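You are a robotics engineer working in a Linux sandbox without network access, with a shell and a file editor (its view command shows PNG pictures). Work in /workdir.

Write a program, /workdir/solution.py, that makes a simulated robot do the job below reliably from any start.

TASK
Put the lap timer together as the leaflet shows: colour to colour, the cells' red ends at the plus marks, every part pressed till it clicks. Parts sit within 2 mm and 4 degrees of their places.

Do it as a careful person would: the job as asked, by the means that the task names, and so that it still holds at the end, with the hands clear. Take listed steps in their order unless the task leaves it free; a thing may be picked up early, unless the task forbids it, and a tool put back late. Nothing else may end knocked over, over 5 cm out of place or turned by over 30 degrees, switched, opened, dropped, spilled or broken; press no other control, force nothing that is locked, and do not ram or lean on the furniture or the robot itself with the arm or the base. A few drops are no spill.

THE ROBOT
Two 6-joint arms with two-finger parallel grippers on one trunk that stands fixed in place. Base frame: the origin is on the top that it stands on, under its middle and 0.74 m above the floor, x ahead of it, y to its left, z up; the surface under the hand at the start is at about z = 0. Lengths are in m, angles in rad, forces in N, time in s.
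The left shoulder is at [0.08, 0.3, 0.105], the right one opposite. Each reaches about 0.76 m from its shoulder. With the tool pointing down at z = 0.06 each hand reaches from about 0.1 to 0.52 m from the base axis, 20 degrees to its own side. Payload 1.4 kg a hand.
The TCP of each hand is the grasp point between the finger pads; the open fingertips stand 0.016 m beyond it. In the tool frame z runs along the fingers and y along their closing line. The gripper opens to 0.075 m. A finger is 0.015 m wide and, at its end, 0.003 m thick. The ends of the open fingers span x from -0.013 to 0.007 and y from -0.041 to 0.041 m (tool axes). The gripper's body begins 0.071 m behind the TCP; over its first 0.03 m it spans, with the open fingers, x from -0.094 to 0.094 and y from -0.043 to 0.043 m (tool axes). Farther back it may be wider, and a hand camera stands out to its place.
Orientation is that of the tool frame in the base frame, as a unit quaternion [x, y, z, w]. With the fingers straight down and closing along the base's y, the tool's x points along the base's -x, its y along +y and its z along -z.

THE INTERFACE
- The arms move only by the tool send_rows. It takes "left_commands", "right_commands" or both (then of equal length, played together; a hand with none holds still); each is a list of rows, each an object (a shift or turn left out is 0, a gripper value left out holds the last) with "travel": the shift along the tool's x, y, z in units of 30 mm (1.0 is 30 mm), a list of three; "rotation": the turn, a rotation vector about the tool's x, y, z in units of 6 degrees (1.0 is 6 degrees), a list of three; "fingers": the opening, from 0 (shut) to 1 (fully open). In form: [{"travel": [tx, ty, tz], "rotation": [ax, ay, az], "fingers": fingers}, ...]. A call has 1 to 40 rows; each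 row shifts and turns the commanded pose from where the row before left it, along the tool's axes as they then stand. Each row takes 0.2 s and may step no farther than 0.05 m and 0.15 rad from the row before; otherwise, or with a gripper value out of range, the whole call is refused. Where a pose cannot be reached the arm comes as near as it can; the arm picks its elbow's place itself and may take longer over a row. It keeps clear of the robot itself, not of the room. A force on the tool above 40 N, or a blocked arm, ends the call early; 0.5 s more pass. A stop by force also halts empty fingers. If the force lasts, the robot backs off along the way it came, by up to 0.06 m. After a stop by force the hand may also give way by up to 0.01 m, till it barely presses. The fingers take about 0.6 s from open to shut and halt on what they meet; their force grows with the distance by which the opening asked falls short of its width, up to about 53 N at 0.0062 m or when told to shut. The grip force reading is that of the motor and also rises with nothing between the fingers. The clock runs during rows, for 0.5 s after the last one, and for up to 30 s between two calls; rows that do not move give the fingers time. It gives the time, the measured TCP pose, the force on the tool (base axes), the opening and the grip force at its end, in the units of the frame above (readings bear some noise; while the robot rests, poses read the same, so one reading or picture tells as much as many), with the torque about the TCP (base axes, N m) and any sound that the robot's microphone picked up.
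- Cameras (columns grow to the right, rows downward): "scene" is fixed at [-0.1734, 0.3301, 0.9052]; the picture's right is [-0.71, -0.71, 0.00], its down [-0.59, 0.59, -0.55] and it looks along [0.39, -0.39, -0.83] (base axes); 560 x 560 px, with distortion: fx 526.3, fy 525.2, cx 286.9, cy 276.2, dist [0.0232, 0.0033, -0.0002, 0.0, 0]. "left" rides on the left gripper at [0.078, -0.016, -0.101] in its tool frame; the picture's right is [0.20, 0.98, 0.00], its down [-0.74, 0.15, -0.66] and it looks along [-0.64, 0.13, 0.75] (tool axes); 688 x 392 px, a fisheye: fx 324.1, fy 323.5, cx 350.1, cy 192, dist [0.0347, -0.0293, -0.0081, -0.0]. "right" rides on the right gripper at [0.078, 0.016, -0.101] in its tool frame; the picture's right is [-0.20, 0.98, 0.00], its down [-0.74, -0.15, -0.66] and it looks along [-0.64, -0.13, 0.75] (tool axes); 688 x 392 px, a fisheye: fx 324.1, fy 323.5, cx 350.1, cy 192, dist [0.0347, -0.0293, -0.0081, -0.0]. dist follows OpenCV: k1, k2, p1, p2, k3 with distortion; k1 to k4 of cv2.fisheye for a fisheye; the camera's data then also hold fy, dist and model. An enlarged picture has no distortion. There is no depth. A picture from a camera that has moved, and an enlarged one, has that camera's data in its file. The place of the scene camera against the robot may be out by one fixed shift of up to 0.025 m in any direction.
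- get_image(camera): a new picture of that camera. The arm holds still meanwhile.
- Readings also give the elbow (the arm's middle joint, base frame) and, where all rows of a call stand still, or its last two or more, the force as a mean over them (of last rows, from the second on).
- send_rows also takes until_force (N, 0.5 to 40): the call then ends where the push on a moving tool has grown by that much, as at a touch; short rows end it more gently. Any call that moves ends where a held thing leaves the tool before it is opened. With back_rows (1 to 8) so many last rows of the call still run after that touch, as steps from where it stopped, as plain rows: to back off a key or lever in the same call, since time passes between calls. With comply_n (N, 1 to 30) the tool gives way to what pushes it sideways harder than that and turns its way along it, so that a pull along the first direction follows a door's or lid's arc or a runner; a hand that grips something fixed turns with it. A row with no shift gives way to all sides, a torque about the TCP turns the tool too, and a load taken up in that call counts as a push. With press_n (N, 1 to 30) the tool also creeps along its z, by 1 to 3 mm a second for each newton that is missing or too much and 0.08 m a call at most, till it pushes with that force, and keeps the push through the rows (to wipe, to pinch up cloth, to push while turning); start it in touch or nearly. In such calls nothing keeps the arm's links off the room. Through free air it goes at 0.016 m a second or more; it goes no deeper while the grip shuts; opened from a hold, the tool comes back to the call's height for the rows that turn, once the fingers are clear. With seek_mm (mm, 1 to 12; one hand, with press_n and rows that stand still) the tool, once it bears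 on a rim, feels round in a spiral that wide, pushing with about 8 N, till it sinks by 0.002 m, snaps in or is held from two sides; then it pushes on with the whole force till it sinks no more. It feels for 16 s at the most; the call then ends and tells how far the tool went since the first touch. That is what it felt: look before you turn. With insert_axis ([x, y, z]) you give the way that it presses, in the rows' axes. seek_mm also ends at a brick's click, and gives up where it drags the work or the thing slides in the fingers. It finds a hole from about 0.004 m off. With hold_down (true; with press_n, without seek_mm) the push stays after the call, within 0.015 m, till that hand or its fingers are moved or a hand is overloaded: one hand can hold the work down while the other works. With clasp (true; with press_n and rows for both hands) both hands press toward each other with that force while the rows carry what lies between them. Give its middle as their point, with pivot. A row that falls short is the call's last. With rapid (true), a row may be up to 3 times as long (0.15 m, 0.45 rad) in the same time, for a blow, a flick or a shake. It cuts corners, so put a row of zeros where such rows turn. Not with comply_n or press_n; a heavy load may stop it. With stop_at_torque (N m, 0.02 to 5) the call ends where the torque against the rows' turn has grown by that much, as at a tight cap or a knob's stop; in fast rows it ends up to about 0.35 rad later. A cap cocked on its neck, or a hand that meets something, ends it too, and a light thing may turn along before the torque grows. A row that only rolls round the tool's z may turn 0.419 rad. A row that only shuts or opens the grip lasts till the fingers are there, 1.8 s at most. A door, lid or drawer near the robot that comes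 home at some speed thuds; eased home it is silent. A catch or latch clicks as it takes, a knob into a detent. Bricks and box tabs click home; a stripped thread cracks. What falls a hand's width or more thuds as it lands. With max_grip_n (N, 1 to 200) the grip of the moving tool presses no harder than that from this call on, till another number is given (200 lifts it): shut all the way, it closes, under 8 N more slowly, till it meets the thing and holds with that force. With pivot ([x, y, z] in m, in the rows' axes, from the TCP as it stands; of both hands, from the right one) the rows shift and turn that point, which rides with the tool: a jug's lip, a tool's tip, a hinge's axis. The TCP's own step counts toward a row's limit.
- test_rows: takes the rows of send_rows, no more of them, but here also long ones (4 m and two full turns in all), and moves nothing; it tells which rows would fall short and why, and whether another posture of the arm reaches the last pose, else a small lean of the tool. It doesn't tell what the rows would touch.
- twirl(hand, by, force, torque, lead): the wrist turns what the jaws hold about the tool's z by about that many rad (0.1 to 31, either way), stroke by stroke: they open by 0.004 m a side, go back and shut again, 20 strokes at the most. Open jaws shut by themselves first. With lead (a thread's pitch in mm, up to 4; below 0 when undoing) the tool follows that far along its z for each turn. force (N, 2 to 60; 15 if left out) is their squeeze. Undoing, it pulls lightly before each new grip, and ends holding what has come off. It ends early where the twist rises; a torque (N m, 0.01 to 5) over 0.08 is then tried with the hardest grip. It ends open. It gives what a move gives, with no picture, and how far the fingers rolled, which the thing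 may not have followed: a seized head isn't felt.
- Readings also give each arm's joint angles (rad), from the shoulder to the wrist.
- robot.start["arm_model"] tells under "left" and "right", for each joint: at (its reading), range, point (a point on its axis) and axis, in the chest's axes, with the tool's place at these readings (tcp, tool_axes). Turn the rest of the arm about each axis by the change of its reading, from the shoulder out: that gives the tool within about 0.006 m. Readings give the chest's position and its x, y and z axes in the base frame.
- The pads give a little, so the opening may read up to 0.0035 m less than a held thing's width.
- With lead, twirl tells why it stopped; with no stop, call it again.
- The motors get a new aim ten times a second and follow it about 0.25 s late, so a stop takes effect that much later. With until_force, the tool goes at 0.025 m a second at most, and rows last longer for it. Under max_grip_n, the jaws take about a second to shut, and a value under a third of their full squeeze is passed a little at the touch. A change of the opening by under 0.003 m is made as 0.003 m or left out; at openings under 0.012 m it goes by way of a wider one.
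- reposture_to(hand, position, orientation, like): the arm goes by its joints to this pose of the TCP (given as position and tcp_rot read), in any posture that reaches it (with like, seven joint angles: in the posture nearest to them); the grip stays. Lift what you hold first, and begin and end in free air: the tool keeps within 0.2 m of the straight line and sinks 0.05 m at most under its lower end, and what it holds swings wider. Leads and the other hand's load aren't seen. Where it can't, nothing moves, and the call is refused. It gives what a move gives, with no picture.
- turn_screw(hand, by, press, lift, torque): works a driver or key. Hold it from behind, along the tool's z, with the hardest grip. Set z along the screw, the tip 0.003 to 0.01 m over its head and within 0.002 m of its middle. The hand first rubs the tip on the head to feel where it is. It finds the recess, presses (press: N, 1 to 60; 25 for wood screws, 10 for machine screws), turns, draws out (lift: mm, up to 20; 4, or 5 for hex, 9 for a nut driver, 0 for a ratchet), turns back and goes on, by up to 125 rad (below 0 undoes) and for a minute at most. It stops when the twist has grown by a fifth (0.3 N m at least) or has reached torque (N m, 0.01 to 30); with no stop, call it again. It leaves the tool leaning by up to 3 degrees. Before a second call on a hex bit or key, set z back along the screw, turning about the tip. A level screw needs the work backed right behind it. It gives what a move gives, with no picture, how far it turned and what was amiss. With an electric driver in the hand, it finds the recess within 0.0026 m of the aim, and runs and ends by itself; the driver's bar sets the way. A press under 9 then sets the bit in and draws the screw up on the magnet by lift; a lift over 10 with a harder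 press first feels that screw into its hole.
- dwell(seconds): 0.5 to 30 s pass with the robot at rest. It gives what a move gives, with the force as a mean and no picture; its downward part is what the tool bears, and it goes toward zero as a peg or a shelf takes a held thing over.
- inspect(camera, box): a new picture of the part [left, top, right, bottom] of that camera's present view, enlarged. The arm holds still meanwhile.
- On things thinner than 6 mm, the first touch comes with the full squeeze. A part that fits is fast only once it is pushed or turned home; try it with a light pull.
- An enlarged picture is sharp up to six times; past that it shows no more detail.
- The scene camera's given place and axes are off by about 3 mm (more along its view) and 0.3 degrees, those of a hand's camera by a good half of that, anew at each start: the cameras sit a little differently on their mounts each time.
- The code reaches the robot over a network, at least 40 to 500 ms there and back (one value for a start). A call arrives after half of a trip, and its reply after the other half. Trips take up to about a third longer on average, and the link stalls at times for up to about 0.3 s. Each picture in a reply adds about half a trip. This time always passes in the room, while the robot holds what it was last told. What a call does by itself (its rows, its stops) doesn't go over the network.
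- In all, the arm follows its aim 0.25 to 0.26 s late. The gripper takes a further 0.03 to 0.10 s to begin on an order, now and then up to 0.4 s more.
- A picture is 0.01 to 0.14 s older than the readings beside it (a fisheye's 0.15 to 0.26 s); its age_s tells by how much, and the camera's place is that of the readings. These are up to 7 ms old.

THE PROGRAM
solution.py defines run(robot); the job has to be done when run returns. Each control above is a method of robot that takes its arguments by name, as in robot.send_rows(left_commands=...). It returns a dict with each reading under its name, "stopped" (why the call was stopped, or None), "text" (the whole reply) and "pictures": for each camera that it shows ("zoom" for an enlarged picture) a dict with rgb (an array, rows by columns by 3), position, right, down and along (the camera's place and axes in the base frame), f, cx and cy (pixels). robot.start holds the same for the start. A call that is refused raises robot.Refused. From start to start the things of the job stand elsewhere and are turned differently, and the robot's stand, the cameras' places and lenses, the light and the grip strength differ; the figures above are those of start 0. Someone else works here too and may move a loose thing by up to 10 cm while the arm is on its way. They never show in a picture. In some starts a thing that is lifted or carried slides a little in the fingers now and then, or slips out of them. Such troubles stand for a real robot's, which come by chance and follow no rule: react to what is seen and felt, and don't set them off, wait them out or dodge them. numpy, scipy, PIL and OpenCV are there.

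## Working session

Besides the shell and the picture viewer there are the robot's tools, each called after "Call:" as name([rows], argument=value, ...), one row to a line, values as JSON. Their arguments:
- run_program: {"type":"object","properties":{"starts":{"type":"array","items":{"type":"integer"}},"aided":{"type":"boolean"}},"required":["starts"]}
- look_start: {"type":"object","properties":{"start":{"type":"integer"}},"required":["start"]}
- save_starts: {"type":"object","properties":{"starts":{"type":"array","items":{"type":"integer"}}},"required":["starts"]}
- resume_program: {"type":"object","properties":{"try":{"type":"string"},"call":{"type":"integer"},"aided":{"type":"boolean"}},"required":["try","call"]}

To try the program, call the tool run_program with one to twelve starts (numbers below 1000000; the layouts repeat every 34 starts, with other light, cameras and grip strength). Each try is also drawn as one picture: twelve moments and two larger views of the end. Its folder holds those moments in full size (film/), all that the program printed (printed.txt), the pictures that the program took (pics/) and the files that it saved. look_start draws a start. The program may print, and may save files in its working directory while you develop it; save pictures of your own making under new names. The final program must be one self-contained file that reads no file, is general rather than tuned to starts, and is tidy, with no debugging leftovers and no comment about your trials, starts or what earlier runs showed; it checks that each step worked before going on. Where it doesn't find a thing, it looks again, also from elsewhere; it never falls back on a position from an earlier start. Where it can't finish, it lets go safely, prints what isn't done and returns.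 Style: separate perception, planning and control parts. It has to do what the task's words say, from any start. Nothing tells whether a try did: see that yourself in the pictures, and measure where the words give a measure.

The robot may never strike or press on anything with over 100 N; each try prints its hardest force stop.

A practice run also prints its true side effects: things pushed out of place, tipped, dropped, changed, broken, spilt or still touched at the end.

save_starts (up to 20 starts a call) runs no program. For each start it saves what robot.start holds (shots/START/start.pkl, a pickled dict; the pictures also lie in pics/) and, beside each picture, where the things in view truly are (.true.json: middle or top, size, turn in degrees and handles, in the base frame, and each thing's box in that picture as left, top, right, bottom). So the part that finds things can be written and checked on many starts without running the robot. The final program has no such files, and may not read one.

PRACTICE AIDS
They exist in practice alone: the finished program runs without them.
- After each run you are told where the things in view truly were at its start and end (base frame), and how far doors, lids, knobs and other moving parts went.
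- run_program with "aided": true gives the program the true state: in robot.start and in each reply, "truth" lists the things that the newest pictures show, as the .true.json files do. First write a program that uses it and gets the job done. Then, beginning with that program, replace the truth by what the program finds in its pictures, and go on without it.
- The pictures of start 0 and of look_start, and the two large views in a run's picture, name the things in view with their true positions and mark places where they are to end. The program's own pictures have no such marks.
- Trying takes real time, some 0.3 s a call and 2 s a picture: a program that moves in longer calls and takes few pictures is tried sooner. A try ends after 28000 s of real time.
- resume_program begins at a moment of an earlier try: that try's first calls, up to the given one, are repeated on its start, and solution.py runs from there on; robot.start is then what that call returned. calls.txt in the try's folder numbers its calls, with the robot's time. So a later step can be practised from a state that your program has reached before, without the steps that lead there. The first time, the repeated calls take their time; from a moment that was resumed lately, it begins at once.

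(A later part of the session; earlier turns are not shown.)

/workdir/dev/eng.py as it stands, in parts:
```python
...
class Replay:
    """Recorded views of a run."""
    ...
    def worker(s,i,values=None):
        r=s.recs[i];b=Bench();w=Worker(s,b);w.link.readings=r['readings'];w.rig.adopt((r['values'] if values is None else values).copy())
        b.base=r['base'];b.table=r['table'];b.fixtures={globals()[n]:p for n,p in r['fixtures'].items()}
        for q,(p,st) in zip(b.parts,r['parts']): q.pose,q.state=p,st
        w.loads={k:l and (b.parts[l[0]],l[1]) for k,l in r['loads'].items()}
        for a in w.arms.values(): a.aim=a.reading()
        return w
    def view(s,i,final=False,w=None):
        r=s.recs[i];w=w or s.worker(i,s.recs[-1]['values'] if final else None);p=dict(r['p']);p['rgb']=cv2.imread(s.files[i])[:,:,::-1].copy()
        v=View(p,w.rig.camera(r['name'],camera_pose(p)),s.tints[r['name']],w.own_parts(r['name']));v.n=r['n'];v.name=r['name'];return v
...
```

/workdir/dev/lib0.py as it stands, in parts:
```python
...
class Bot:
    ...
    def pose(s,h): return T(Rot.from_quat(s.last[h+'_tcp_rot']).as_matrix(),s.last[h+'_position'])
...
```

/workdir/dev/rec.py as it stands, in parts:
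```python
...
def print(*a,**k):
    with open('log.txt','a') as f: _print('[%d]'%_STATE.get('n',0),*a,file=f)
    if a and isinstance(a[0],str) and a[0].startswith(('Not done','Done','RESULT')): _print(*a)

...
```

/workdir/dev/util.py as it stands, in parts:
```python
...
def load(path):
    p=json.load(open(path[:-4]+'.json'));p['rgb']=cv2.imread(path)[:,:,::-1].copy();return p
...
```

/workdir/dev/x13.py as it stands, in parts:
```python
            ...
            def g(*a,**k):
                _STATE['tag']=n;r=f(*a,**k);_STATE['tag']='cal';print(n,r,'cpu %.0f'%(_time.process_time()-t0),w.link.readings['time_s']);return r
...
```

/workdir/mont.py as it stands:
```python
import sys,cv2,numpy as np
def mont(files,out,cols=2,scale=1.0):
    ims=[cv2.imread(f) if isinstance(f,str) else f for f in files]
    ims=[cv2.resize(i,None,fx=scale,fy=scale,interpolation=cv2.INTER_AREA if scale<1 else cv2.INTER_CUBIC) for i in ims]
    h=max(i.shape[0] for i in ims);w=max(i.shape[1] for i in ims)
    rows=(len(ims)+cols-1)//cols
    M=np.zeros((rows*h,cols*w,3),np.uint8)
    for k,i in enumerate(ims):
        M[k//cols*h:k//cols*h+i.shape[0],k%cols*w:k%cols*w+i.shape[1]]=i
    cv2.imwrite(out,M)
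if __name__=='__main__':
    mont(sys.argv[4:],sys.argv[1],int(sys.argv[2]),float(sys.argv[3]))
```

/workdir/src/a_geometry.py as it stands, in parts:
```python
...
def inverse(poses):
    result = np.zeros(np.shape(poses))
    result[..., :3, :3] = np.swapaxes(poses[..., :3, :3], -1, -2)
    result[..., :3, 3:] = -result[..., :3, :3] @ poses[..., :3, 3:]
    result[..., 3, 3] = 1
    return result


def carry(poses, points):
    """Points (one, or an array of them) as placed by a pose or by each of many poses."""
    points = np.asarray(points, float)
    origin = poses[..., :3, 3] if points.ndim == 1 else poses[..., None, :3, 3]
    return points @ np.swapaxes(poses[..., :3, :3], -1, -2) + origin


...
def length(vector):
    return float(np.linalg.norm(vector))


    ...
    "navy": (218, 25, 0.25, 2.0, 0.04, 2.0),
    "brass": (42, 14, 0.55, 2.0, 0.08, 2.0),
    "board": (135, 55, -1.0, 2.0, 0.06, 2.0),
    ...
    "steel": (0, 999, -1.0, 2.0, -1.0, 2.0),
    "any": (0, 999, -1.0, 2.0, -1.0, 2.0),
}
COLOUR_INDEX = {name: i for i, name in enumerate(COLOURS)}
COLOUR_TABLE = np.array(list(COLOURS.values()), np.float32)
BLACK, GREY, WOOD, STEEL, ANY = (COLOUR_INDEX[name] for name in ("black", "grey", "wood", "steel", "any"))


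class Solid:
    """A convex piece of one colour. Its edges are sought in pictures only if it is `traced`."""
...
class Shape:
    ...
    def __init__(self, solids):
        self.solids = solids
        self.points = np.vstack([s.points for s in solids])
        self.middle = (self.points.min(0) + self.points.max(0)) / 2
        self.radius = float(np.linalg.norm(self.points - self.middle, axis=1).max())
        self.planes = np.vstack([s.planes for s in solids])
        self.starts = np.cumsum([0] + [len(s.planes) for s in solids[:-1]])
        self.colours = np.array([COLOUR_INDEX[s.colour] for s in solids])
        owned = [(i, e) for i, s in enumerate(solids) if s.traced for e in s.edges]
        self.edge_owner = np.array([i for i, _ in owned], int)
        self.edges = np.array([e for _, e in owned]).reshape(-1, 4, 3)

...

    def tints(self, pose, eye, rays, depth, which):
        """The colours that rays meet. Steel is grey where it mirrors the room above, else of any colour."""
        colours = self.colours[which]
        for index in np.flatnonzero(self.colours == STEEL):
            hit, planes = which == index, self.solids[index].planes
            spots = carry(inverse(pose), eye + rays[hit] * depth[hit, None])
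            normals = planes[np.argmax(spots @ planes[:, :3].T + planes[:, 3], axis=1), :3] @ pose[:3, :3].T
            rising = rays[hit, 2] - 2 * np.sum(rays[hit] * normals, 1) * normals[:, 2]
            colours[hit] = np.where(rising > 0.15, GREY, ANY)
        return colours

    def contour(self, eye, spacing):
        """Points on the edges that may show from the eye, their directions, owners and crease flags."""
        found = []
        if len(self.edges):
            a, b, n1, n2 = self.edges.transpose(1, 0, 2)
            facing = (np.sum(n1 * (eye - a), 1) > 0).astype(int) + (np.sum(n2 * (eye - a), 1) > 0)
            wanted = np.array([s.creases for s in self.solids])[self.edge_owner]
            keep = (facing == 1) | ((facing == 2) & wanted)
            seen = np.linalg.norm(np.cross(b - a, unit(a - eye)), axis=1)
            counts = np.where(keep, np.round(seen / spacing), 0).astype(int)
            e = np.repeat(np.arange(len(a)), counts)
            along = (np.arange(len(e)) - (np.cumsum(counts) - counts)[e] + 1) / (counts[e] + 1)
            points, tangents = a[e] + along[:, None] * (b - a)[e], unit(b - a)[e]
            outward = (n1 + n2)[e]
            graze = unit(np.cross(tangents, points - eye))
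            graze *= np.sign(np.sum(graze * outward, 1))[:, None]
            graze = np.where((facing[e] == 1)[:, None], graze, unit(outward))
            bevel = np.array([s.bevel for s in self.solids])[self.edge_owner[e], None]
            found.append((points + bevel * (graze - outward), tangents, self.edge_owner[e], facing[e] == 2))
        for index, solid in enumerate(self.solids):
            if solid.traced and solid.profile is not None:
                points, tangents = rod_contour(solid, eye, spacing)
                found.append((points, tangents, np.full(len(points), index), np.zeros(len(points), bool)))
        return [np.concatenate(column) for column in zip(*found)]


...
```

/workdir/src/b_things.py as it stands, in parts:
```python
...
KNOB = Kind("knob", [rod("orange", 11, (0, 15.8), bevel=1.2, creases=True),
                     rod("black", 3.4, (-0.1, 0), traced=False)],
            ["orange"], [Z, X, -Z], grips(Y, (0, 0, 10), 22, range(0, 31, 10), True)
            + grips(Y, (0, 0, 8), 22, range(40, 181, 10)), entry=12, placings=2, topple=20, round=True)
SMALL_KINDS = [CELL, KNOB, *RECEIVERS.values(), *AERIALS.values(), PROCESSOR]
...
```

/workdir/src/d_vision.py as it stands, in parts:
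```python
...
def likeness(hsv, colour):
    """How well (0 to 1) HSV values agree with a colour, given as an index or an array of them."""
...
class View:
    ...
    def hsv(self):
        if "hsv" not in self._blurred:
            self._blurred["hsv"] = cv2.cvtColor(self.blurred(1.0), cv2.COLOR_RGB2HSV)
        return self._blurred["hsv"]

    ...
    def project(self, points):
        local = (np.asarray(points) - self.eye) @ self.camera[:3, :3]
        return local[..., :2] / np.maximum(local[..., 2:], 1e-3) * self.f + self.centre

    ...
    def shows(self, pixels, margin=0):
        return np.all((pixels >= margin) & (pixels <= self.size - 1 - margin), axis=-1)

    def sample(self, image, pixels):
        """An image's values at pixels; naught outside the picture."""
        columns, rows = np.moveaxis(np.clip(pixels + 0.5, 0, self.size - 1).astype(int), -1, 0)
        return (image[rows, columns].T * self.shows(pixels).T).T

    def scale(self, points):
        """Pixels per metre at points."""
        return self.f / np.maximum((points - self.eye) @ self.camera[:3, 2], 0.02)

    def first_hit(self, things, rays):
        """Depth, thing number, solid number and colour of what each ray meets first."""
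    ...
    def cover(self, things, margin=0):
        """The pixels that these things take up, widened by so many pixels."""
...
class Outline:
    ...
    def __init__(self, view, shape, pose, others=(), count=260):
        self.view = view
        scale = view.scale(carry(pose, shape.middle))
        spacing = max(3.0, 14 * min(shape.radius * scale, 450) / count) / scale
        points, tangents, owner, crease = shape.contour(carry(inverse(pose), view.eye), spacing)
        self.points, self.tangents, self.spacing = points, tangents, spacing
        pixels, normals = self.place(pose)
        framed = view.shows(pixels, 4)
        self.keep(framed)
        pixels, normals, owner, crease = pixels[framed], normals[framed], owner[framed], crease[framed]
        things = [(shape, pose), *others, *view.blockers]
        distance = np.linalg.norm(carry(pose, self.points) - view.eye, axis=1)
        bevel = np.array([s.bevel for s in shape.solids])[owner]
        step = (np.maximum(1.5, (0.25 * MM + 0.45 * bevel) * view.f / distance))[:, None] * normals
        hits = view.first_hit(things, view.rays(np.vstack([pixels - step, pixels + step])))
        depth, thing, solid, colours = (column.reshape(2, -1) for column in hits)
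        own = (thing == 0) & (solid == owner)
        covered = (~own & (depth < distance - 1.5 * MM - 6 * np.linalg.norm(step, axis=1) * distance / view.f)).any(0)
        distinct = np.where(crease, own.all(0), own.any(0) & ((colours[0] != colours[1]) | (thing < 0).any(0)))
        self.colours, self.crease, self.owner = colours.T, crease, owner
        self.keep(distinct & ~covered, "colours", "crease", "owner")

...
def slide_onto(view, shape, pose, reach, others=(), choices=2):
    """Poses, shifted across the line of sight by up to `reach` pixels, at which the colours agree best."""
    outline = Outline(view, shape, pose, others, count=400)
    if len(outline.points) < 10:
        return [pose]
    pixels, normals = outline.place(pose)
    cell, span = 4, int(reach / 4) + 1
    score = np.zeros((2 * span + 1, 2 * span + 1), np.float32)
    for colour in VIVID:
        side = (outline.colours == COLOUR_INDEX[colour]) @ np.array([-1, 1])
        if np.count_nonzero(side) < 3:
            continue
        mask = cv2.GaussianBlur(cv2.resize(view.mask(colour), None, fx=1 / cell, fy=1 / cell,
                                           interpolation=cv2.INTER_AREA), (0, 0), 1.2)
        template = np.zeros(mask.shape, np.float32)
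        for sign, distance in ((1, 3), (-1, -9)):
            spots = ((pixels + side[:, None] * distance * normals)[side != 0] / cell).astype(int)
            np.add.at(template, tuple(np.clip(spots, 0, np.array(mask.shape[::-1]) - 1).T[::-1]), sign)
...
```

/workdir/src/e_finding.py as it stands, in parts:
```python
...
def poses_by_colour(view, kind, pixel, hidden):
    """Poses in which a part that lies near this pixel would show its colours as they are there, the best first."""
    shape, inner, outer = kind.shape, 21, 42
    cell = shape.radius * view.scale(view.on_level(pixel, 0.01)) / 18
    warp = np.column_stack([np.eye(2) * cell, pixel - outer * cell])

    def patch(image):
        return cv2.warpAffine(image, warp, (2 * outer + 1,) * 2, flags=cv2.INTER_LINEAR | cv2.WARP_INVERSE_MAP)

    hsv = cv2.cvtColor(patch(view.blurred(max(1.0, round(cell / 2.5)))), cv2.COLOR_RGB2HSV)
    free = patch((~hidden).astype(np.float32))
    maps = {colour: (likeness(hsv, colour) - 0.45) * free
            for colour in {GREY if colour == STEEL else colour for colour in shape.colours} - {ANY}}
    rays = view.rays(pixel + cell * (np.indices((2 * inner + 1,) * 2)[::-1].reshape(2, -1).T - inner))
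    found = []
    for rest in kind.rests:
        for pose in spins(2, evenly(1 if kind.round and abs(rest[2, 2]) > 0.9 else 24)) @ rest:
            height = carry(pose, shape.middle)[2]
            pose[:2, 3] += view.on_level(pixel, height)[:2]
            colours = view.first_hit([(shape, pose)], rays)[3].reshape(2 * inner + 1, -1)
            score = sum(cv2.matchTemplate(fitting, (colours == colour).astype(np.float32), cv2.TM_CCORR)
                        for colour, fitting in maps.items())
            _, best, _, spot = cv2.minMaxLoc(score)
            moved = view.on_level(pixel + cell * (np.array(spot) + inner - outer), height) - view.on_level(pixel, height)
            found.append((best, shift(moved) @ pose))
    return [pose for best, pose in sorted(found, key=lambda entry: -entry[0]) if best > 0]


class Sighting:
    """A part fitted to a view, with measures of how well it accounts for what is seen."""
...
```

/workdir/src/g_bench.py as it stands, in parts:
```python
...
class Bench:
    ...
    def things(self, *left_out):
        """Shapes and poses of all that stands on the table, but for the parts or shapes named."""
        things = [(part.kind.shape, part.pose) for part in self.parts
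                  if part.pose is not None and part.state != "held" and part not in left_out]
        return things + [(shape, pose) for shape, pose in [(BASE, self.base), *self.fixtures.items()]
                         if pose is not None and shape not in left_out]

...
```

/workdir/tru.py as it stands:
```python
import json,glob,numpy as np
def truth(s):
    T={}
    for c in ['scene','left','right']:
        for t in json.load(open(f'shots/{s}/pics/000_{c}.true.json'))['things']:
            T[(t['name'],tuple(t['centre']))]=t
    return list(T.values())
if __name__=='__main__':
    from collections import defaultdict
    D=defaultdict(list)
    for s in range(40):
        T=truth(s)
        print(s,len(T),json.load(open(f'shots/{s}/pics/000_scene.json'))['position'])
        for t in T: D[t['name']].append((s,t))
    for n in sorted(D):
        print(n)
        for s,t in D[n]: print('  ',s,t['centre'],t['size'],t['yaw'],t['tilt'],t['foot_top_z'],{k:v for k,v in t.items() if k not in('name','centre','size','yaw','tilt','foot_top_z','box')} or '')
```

View /workdir/v/f6.png

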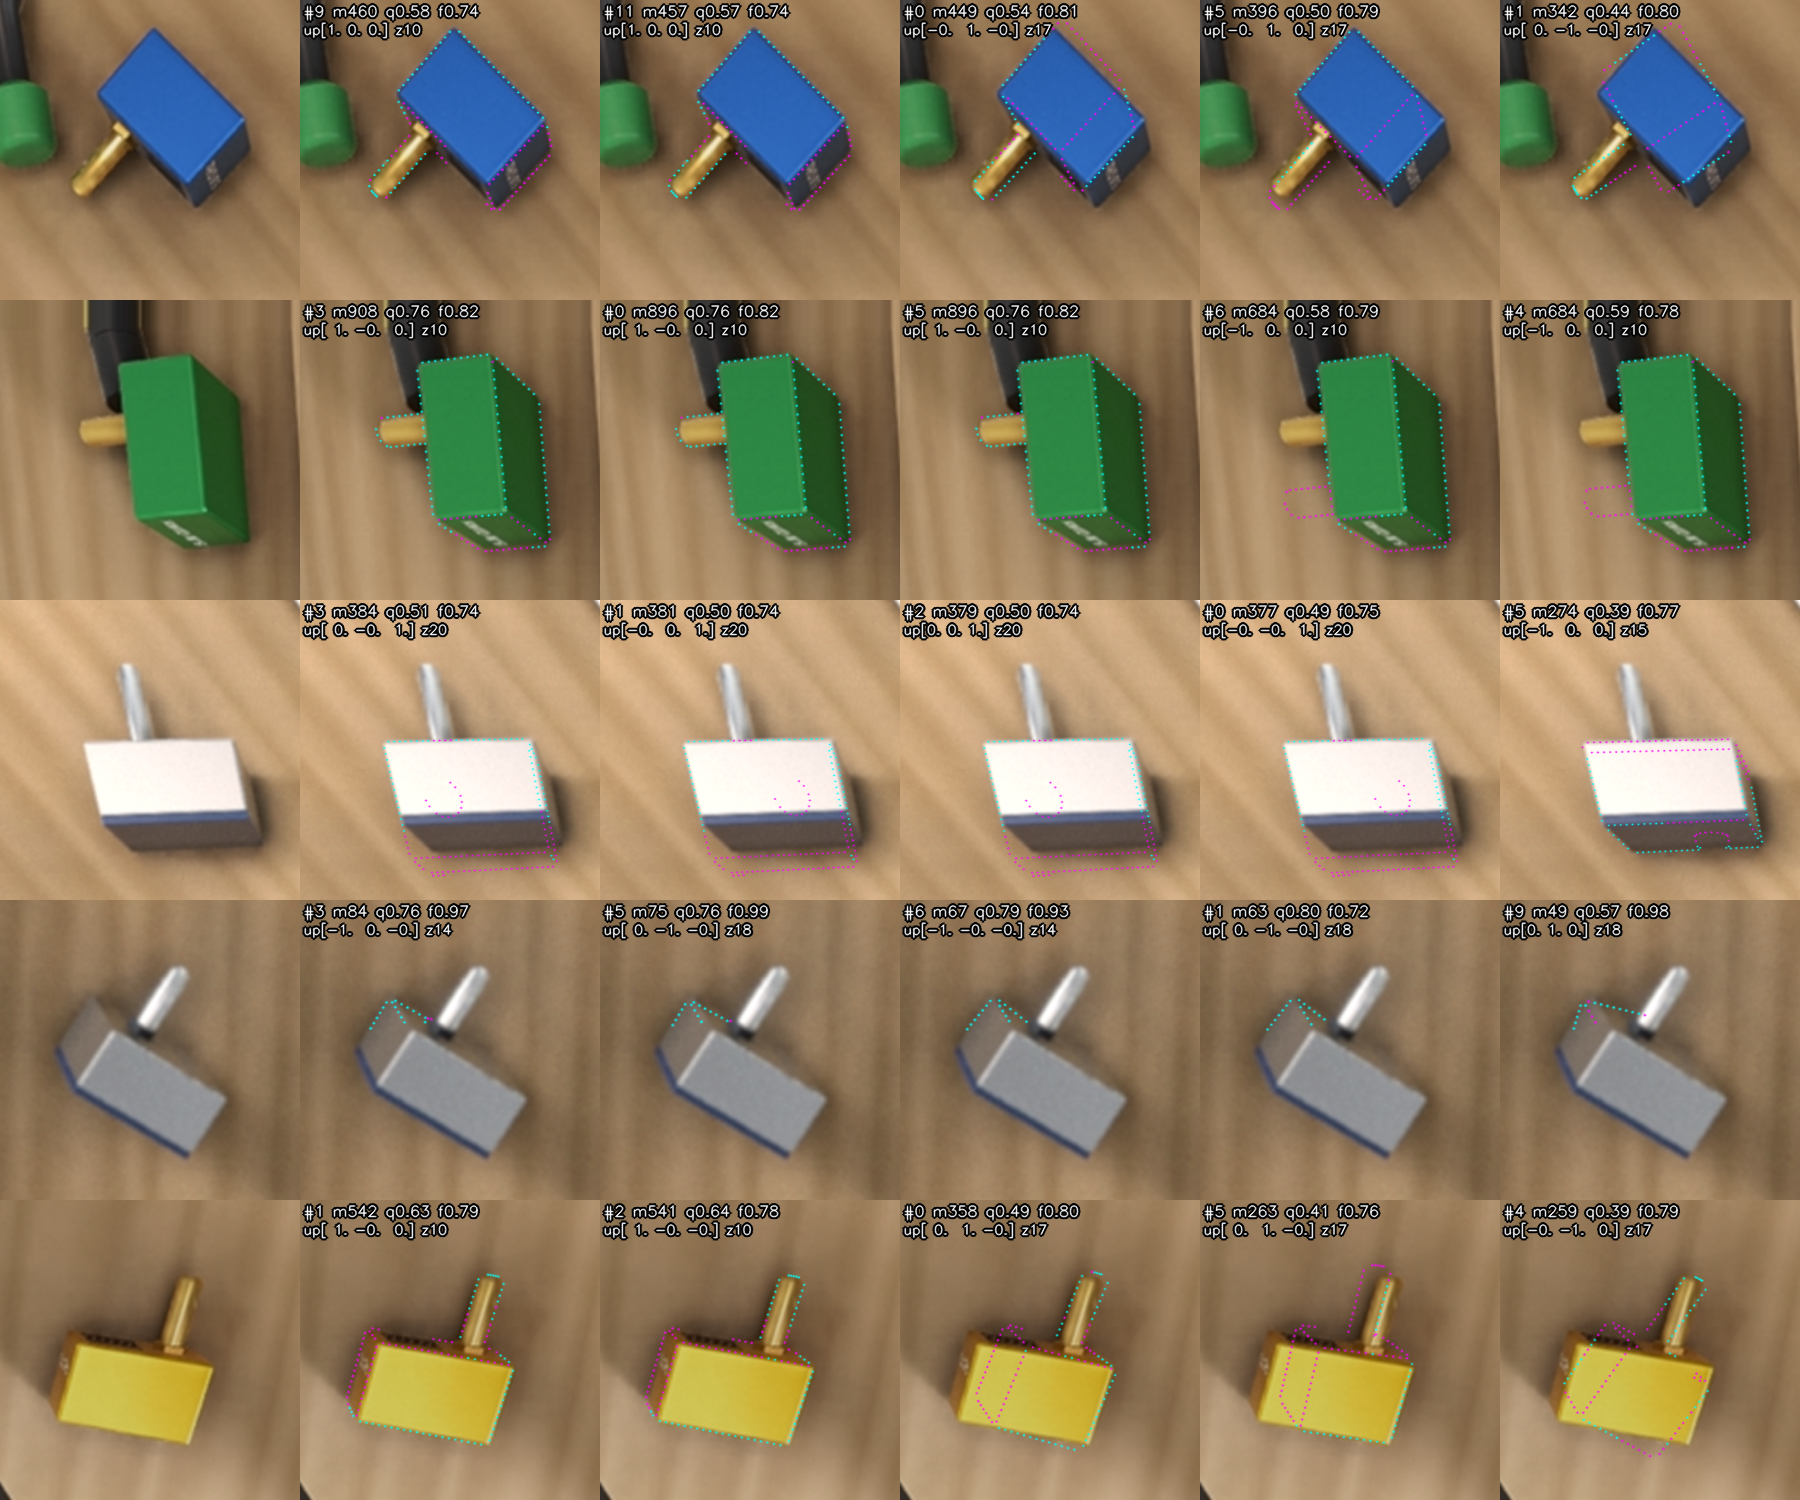

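```bash
cd /workdir && cat > dev/f7.py <<'EOF'
# collect good poses for parts in all 014 views -> colour stats by face normal
exec(open('/workdir/dev/eng.py').read())
from tru import truth
import os;os.chdir('/workdir')
out=[]
for run in sys.argv[2:]:
    R=Replay(run);T=truth(R.layout)
    for i,r in enumerate(R.recs):
        v=R.view(i,True)
        if r['name']=='scene': continue
        b=R.worker(len(R.recs)-1).bench
        hidden=v.cover(b.things()+v.blockers)
        for kind in SMALL_KINDS:
            for t in T:
                if not all(w in t['name'] for w in kind.name.split()) or 'rest' in t['name']: continue
                c=np.array(t['centre']);px=v.project(c)
                if not v.shows(px,40) or v.sample(v.cover(v.blockers,20),px) or v.scale(c)<1300: continue
                G=[g for g in poses_by_colour(v,kind,px,hidden) if abs(g[2,2 if kind is KNOB else 0])>.9]
                S=[Sighting(v,kind,g,b.things()) for g in G[:4]]
                if not S: continue
                s=max(S,key=lambda s:s.merit)
                if s.fit.quality<.5 or length(carry(s.pose,kind.shape.middle)[:2]-c[:2])>.008: continue
                P=v.project(carry(s.pose,kind.shape.points));grid=np.stack(np.meshgrid(*np.linspace(P.min(0),P.max(0),50).T),-1).reshape(-1,2)
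                def hit(g):
                    rays=v.rays(g);d,th,so,_=v.first_hit([(kind.shape,s.pose)]+v.blockers,rays)
                    sp=carry(inverse(s.pose),v.eye+rays*np.where(np.isfinite(d),d,0)[:,None]);n=np.zeros((len(g),3))
                    for k,sol in enumerate(kind.shape.solids):
                        m=(th==0)&(so==k)
                        if m.any(): n[m]=sol.planes[np.argmax(sp[m]@sol.planes[:,:3].T+sol.planes[:,3],1),:3]@s.pose[:3,:3].T
                    return np.where(th==0,so,-1),n
                so,n=hit(grid);ok=so>=0
                for o in ((3,0),(-3,0),(0,3),(0,-3)):
                    s2,n2=hit(grid+o);ok&=(s2==so)&((n2*n).sum(1)>.6)
                out.append((run,i,kind.name,kind.shape.colours[so[ok]],n[ok],v.sample(v.hsv(),grid[ok]),s.pose))
pickle.dump(out,open(sys.argv[1],'wb'))
EOF
(python dev/f7.py /tmp/c1.pkl 014_start5 014_start7 & python dev/f7.py /tmp/c2.pkl 014_start11 014_start14; wait)
cat > dev/f8.py <<'EOF'
exec(open('/workdir/dev/eng.py').read())
O=pickle.load(open('/tmp/c1.pkl','rb'))+pickle.load(open('/tmp/c2.pkl','rb'));print(len(O))
c=np.concatenate([o[3] for o in O]);n=np.vstack([o[4] for o in O]);h=np.vstack([o[5] for o in O])
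for name,k in COLOUR_INDEX.items():
    for lo,hi in((.7,1.1),(.3,.7),(-1,.3)):
        m=(c==k)&(n[:,2]>=lo)&(n[:,2]<hi)
        if m.sum()<30: continue
        H=(h[m,0]-COLOUR_TABLE[k,0]+180)%360-180+COLOUR_TABLE[k,0];q=[3,15,50,85,97]
        print('%-7s %4.1f %6d'%(name,lo,m.sum()),np.percentile(H,q).round(),np.percentile(h[m,1],q).round(2),np.percentile(h[m,2],q).round(2),'%.2f'%likeness(h[m],k).mean())
EOF
python dev/f8.py
```

```text
114
red      0.7  10599 [-0.  2.  3.  4.  4.] [0.54 0.65 0.77 0.79 0.8 ] [0.57 0.7  0.8  0.99 1.18] 0.99
red      0.3   1067 [-8. -3.  2.  4.  6.] [0.49 0.59 0.69 0.78 0.8 ] [0.45 0.56 0.72 0.82 0.91] 0.98
red     -1.0   2173 [-2.  4.  7. 10. 14.] [0.52 0.67 0.8  0.9  0.92] [0.35 0.45 0.53 0.6  0.69] 0.92
orange   0.7   8184 [21. 22. 23. 24. 25.] [0.63 0.69 0.74 0.79 0.81] [0.78 0.88 1.02 1.09 1.12] 0.90
orange  -1.0   2084 [22. 23. 23. 24. 25.] [0.72 0.77 0.82 0.84 0.85] [0.4  0.47 0.57 0.67 0.74] 0.99
yellow   0.7   6174 [45. 47. 48. 53. 60.] [0.59 0.68 0.88 0.92 0.93] [0.54 0.63 0.77 0.9  1.17] 0.98
yellow   0.3    156 [43. 45. 46. 50. 51.] [0.68 0.74 0.79 0.83 0.84] [0.54 0.62 0.81 0.89 0.95] 1.00
yellow  -1.0   1152 [33. 36. 39. 40. 45.] [0.63 0.8  0.96 1.   1.  ] [0.37 0.4  0.56 0.77 1.  ] 0.67
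green    0.7   9313 [130. 134. 135. 136. 140.] [0.48 0.57 0.67 0.68 0.7 ] [0.38 0.48 0.61 0.79 0.95] 1.00
green    0.3    415 [124. 129. 137. 142. 143.] [0.46 0.49 0.54 0.58 0.6 ] [0.28 0.38 0.52 0.62 0.65] 1.00
green   -1.0   2370 [ 86. 104. 112. 125. 138.] [0.41 0.53 0.64 0.71 0.8 ] [0.14 0.26 0.31 0.36 0.47] 0.86
blue     0.7   7622 [215. 216. 217. 218. 222.] [0.47 0.68 0.77 0.79 0.81] [0.54 0.6  0.71 0.91 0.97] 0.97
blue     0.3    583 [216. 217. 219. 220. 222.] [0.54 0.64 0.69 0.72 0.76] [0.37 0.46 0.64 0.79 0.93] 0.99
blue    -1.0   2706 [206. 207. 209. 223. 340.] [0.04 0.31 0.6  0.65 0.7 ] [0.22 0.26 0.29 0.33 0.53] 0.79
purple   0.7   8198 [257. 260. 262. 264. 267.] [0.25 0.43 0.5  0.54 0.56] [0.56 0.64 0.75 0.88 0.97] 0.96
purple   0.3   2129 [257. 260. 263. 267. 275.] [0.13 0.32 0.5  0.55 0.57] [0.45 0.54 0.69 0.92 0.95] 0.87
purple  -1.0   1120 [227. 261. 263. 371. 392.] [0.12 0.35 0.48 0.52 0.55] [0.32 0.41 0.52 0.86 0.91] 0.76
navy    -1.0    431 [233. 236. 261. 381. 387.] [0.   0.07 0.21 0.32 0.35] [0.   0.21 0.31 0.41 0.42] 0.27
brass    0.7   1801 [36. 38. 41. 43. 46.] [0.29 0.42 0.58 0.64 0.68] [0.42 0.5  0.65 0.85 1.04] 0.60
brass    0.3    380 [34. 36. 39. 41. 44.] [0.43 0.58 0.67 0.73 0.77] [0.37 0.44 0.51 0.71 1.05] 0.87
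brass   -1.0    100 [33. 34. 35. 36. 38.] [0.65 0.7  0.76 0.78 0.79] [0.44 0.45 0.5  0.56 0.94] 0.99
black    0.7   8850 [-148. -140.  -48.   18.   36.] [0.01 0.02 0.05 0.12 0.23] [0.13 0.17 0.23 0.35 0.5 ] 0.84
black    0.3   2152 [-155. -146. -108.   26.   42.] [0.02 0.05 0.13 0.26 0.32] [0.09 0.12 0.15 0.24 0.38] 0.96
black   -1.0    925 [-155.  -91.   27.   33.   40.] [0.03 0.1  0.32 0.57 0.67] [0.05 0.09 0.14 0.2  0.83] 0.90
steel    0.7   4200 [-162. -148.  -13.   20.   45.] [0.   0.01 0.03 0.05 0.08] [0.   0.44 0.68 0.8  1.17] 1.00
steel    0.3     72 [-149. -146.   29.   32.   76.] [0.01 0.03 0.08 0.28 0.44] [0.43 0.47 0.52 0.6  0.85] 1.00
steel   -1.0    989 [30. 31. 32. 33. 34.] [0.25 0.39 0.44 0.46 0.47] [0.28 0.33 0.47 0.54 0.63] 1.00
any     -1.0    176 [-135.    7.   33.   35.   36.] [0.35 0.75 0.81 0.87 0.89] [0.23 0.24 0.37 0.46 0.49] 1.00
```

```bash
cd /workdir && python - <<'EOF'
import re
p='src/a_geometry.py';s=open(p).read()
s=s.replace('''    "brass": (42, 14, 0.55, 2.0, 0.08, 2.0),''','''    "brass": (42, 14, 0.53, 2.0, 0.08, 2.0),''')
s=s.replace('''    "any": (0, 999, -1.0, 2.0, -1.0, 2.0),
}''','''    "any": (0, 999, -1.0, 2.0, -1.0, 2.0),
    "shaded red": (3, 15, 0.45, 2.0, 0.10, 2.0),
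    "shaded yellow": (45, 18, 0.62, 2.0, 0.12, 2.0),
    "shaded green": (118, 42, 0.30, 2.0, 0.06, 2.0),
    "shaded blue": (214, 24, -1.0, 2.0, 0.08, 2.0),
    "shaded purple": (272, 28, -1.0, 2.0, 0.10, 2.0),
    "shaded navy": (0, 999, -1.0, 0.40, -1.0, 0.52),
}''')
s=s.replace('''BLACK, GREY, WOOD, STEEL, ANY = (COLOUR_INDEX[name] for name in ("black", "grey", "wood", "steel", "any"))
''','''GREY, STEEL, ANY = (COLOUR_INDEX[name] for name in ("grey", "steel", "any"))
SHADED = np.array([COLOUR_INDEX.get(f"shaded {name}", index) for name, index in COLOUR_INDEX.items()])
''')
old=s[s.index('    def tints(self'):s.index('    def contour(self')]
new='''    def tints(self, pose, eye, rays, depth, which):
        """The colours that rays meet. Faces that don't look up take their light from the table;
        steel is grey where it mirrors the room above, else of any colour."""
        spots = carry(inverse(pose), eye + rays * depth[:, None])
        heights = np.where(self.plane_owner == which[:, None], spots @ self.planes[:, :3].T + self.planes[:, 3], -1)
        normals = self.planes[heights.argmax(1), :3] @ pose[:3, :3].T
        rising = rays[:, 2] - 2 * np.sum(rays * normals, 1) * normals[:, 2]
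        colours = self.colours[which]
        return np.where(colours == STEEL, np.where(rising > 0.15, GREY, ANY),
                        np.where(normals[:, 2] < 0.3, SHADED[colours], colours))

'''
s=s.replace(old,new)
s=s.replace('''        self.starts = np.cumsum([0] + [len(s.planes) for s in solids[:-1]])
''','''        self.starts = np.cumsum([0] + [len(s.planes) for s in solids[:-1]])
        self.plane_owner = np.repeat(np.arange(len(solids)), [len(s.planes) for s in solids])
''')
open(p,'w').write(s)
p='src/d_vision.py';s=open(p).read()
s=s.replace('''own.any(0) & ((colours[0] != colours[1]) | (thing < 0).any(0)))''','''own.any(0) & ((np.diff(SHADED[colours], axis=0)[0] != 0) | (thing < 0).any(0)))''')
s=s.replace('''        side = (outline.colours == COLOUR_INDEX[colour]) @ np.array([-1, 1])''','''        side = (SHADED[outline.colours] == SHADED[COLOUR_INDEX[colour]]) @ np.array([-1, 1])''')
s=s.replace('''        distinct = np.where(crease, own.all(0), own.any(0) & ((np.diff(SHADED[colours], axis=0)[0] != 0) | (thing < 0).any(0)))
''','''        contrast = (SHADED[colours[0]] != SHADED[colours[1]]) | (thing < 0).any(0)
        distinct = np.where(crease, own.all(0), own.any(0) & contrast)
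''')
open(p,'w').write(s)
p='src/e_finding.py';s=open(p).read()
s=s.replace('''    maps = {colour: (likeness(hsv, colour) - 0.45) * free
            for colour in {GREY if colour == STEEL else colour for colour in shape.colours} - {ANY}}
''','''    maps = {colour: (likeness(hsv, colour) - 0.45) * free
            for colour in {GREY, *shape.colours, *SHADED[shape.colours]} - {STEEL, ANY}}
''')
s=s.replace('''                        for colour, fitting in maps.items())''','''                        for colour, fitting in maps.items() if colour in colours)''')
open(p,'w').write(s)
EOF
grep -n "BLACK\|WOOD" src/*.py; python dev/f6.py 014_start5:20:blue_receiver 014_start5:22:processor 014_start5:38:processor 014_start5:18:yellow_receiver
```

```text
(no output)
```

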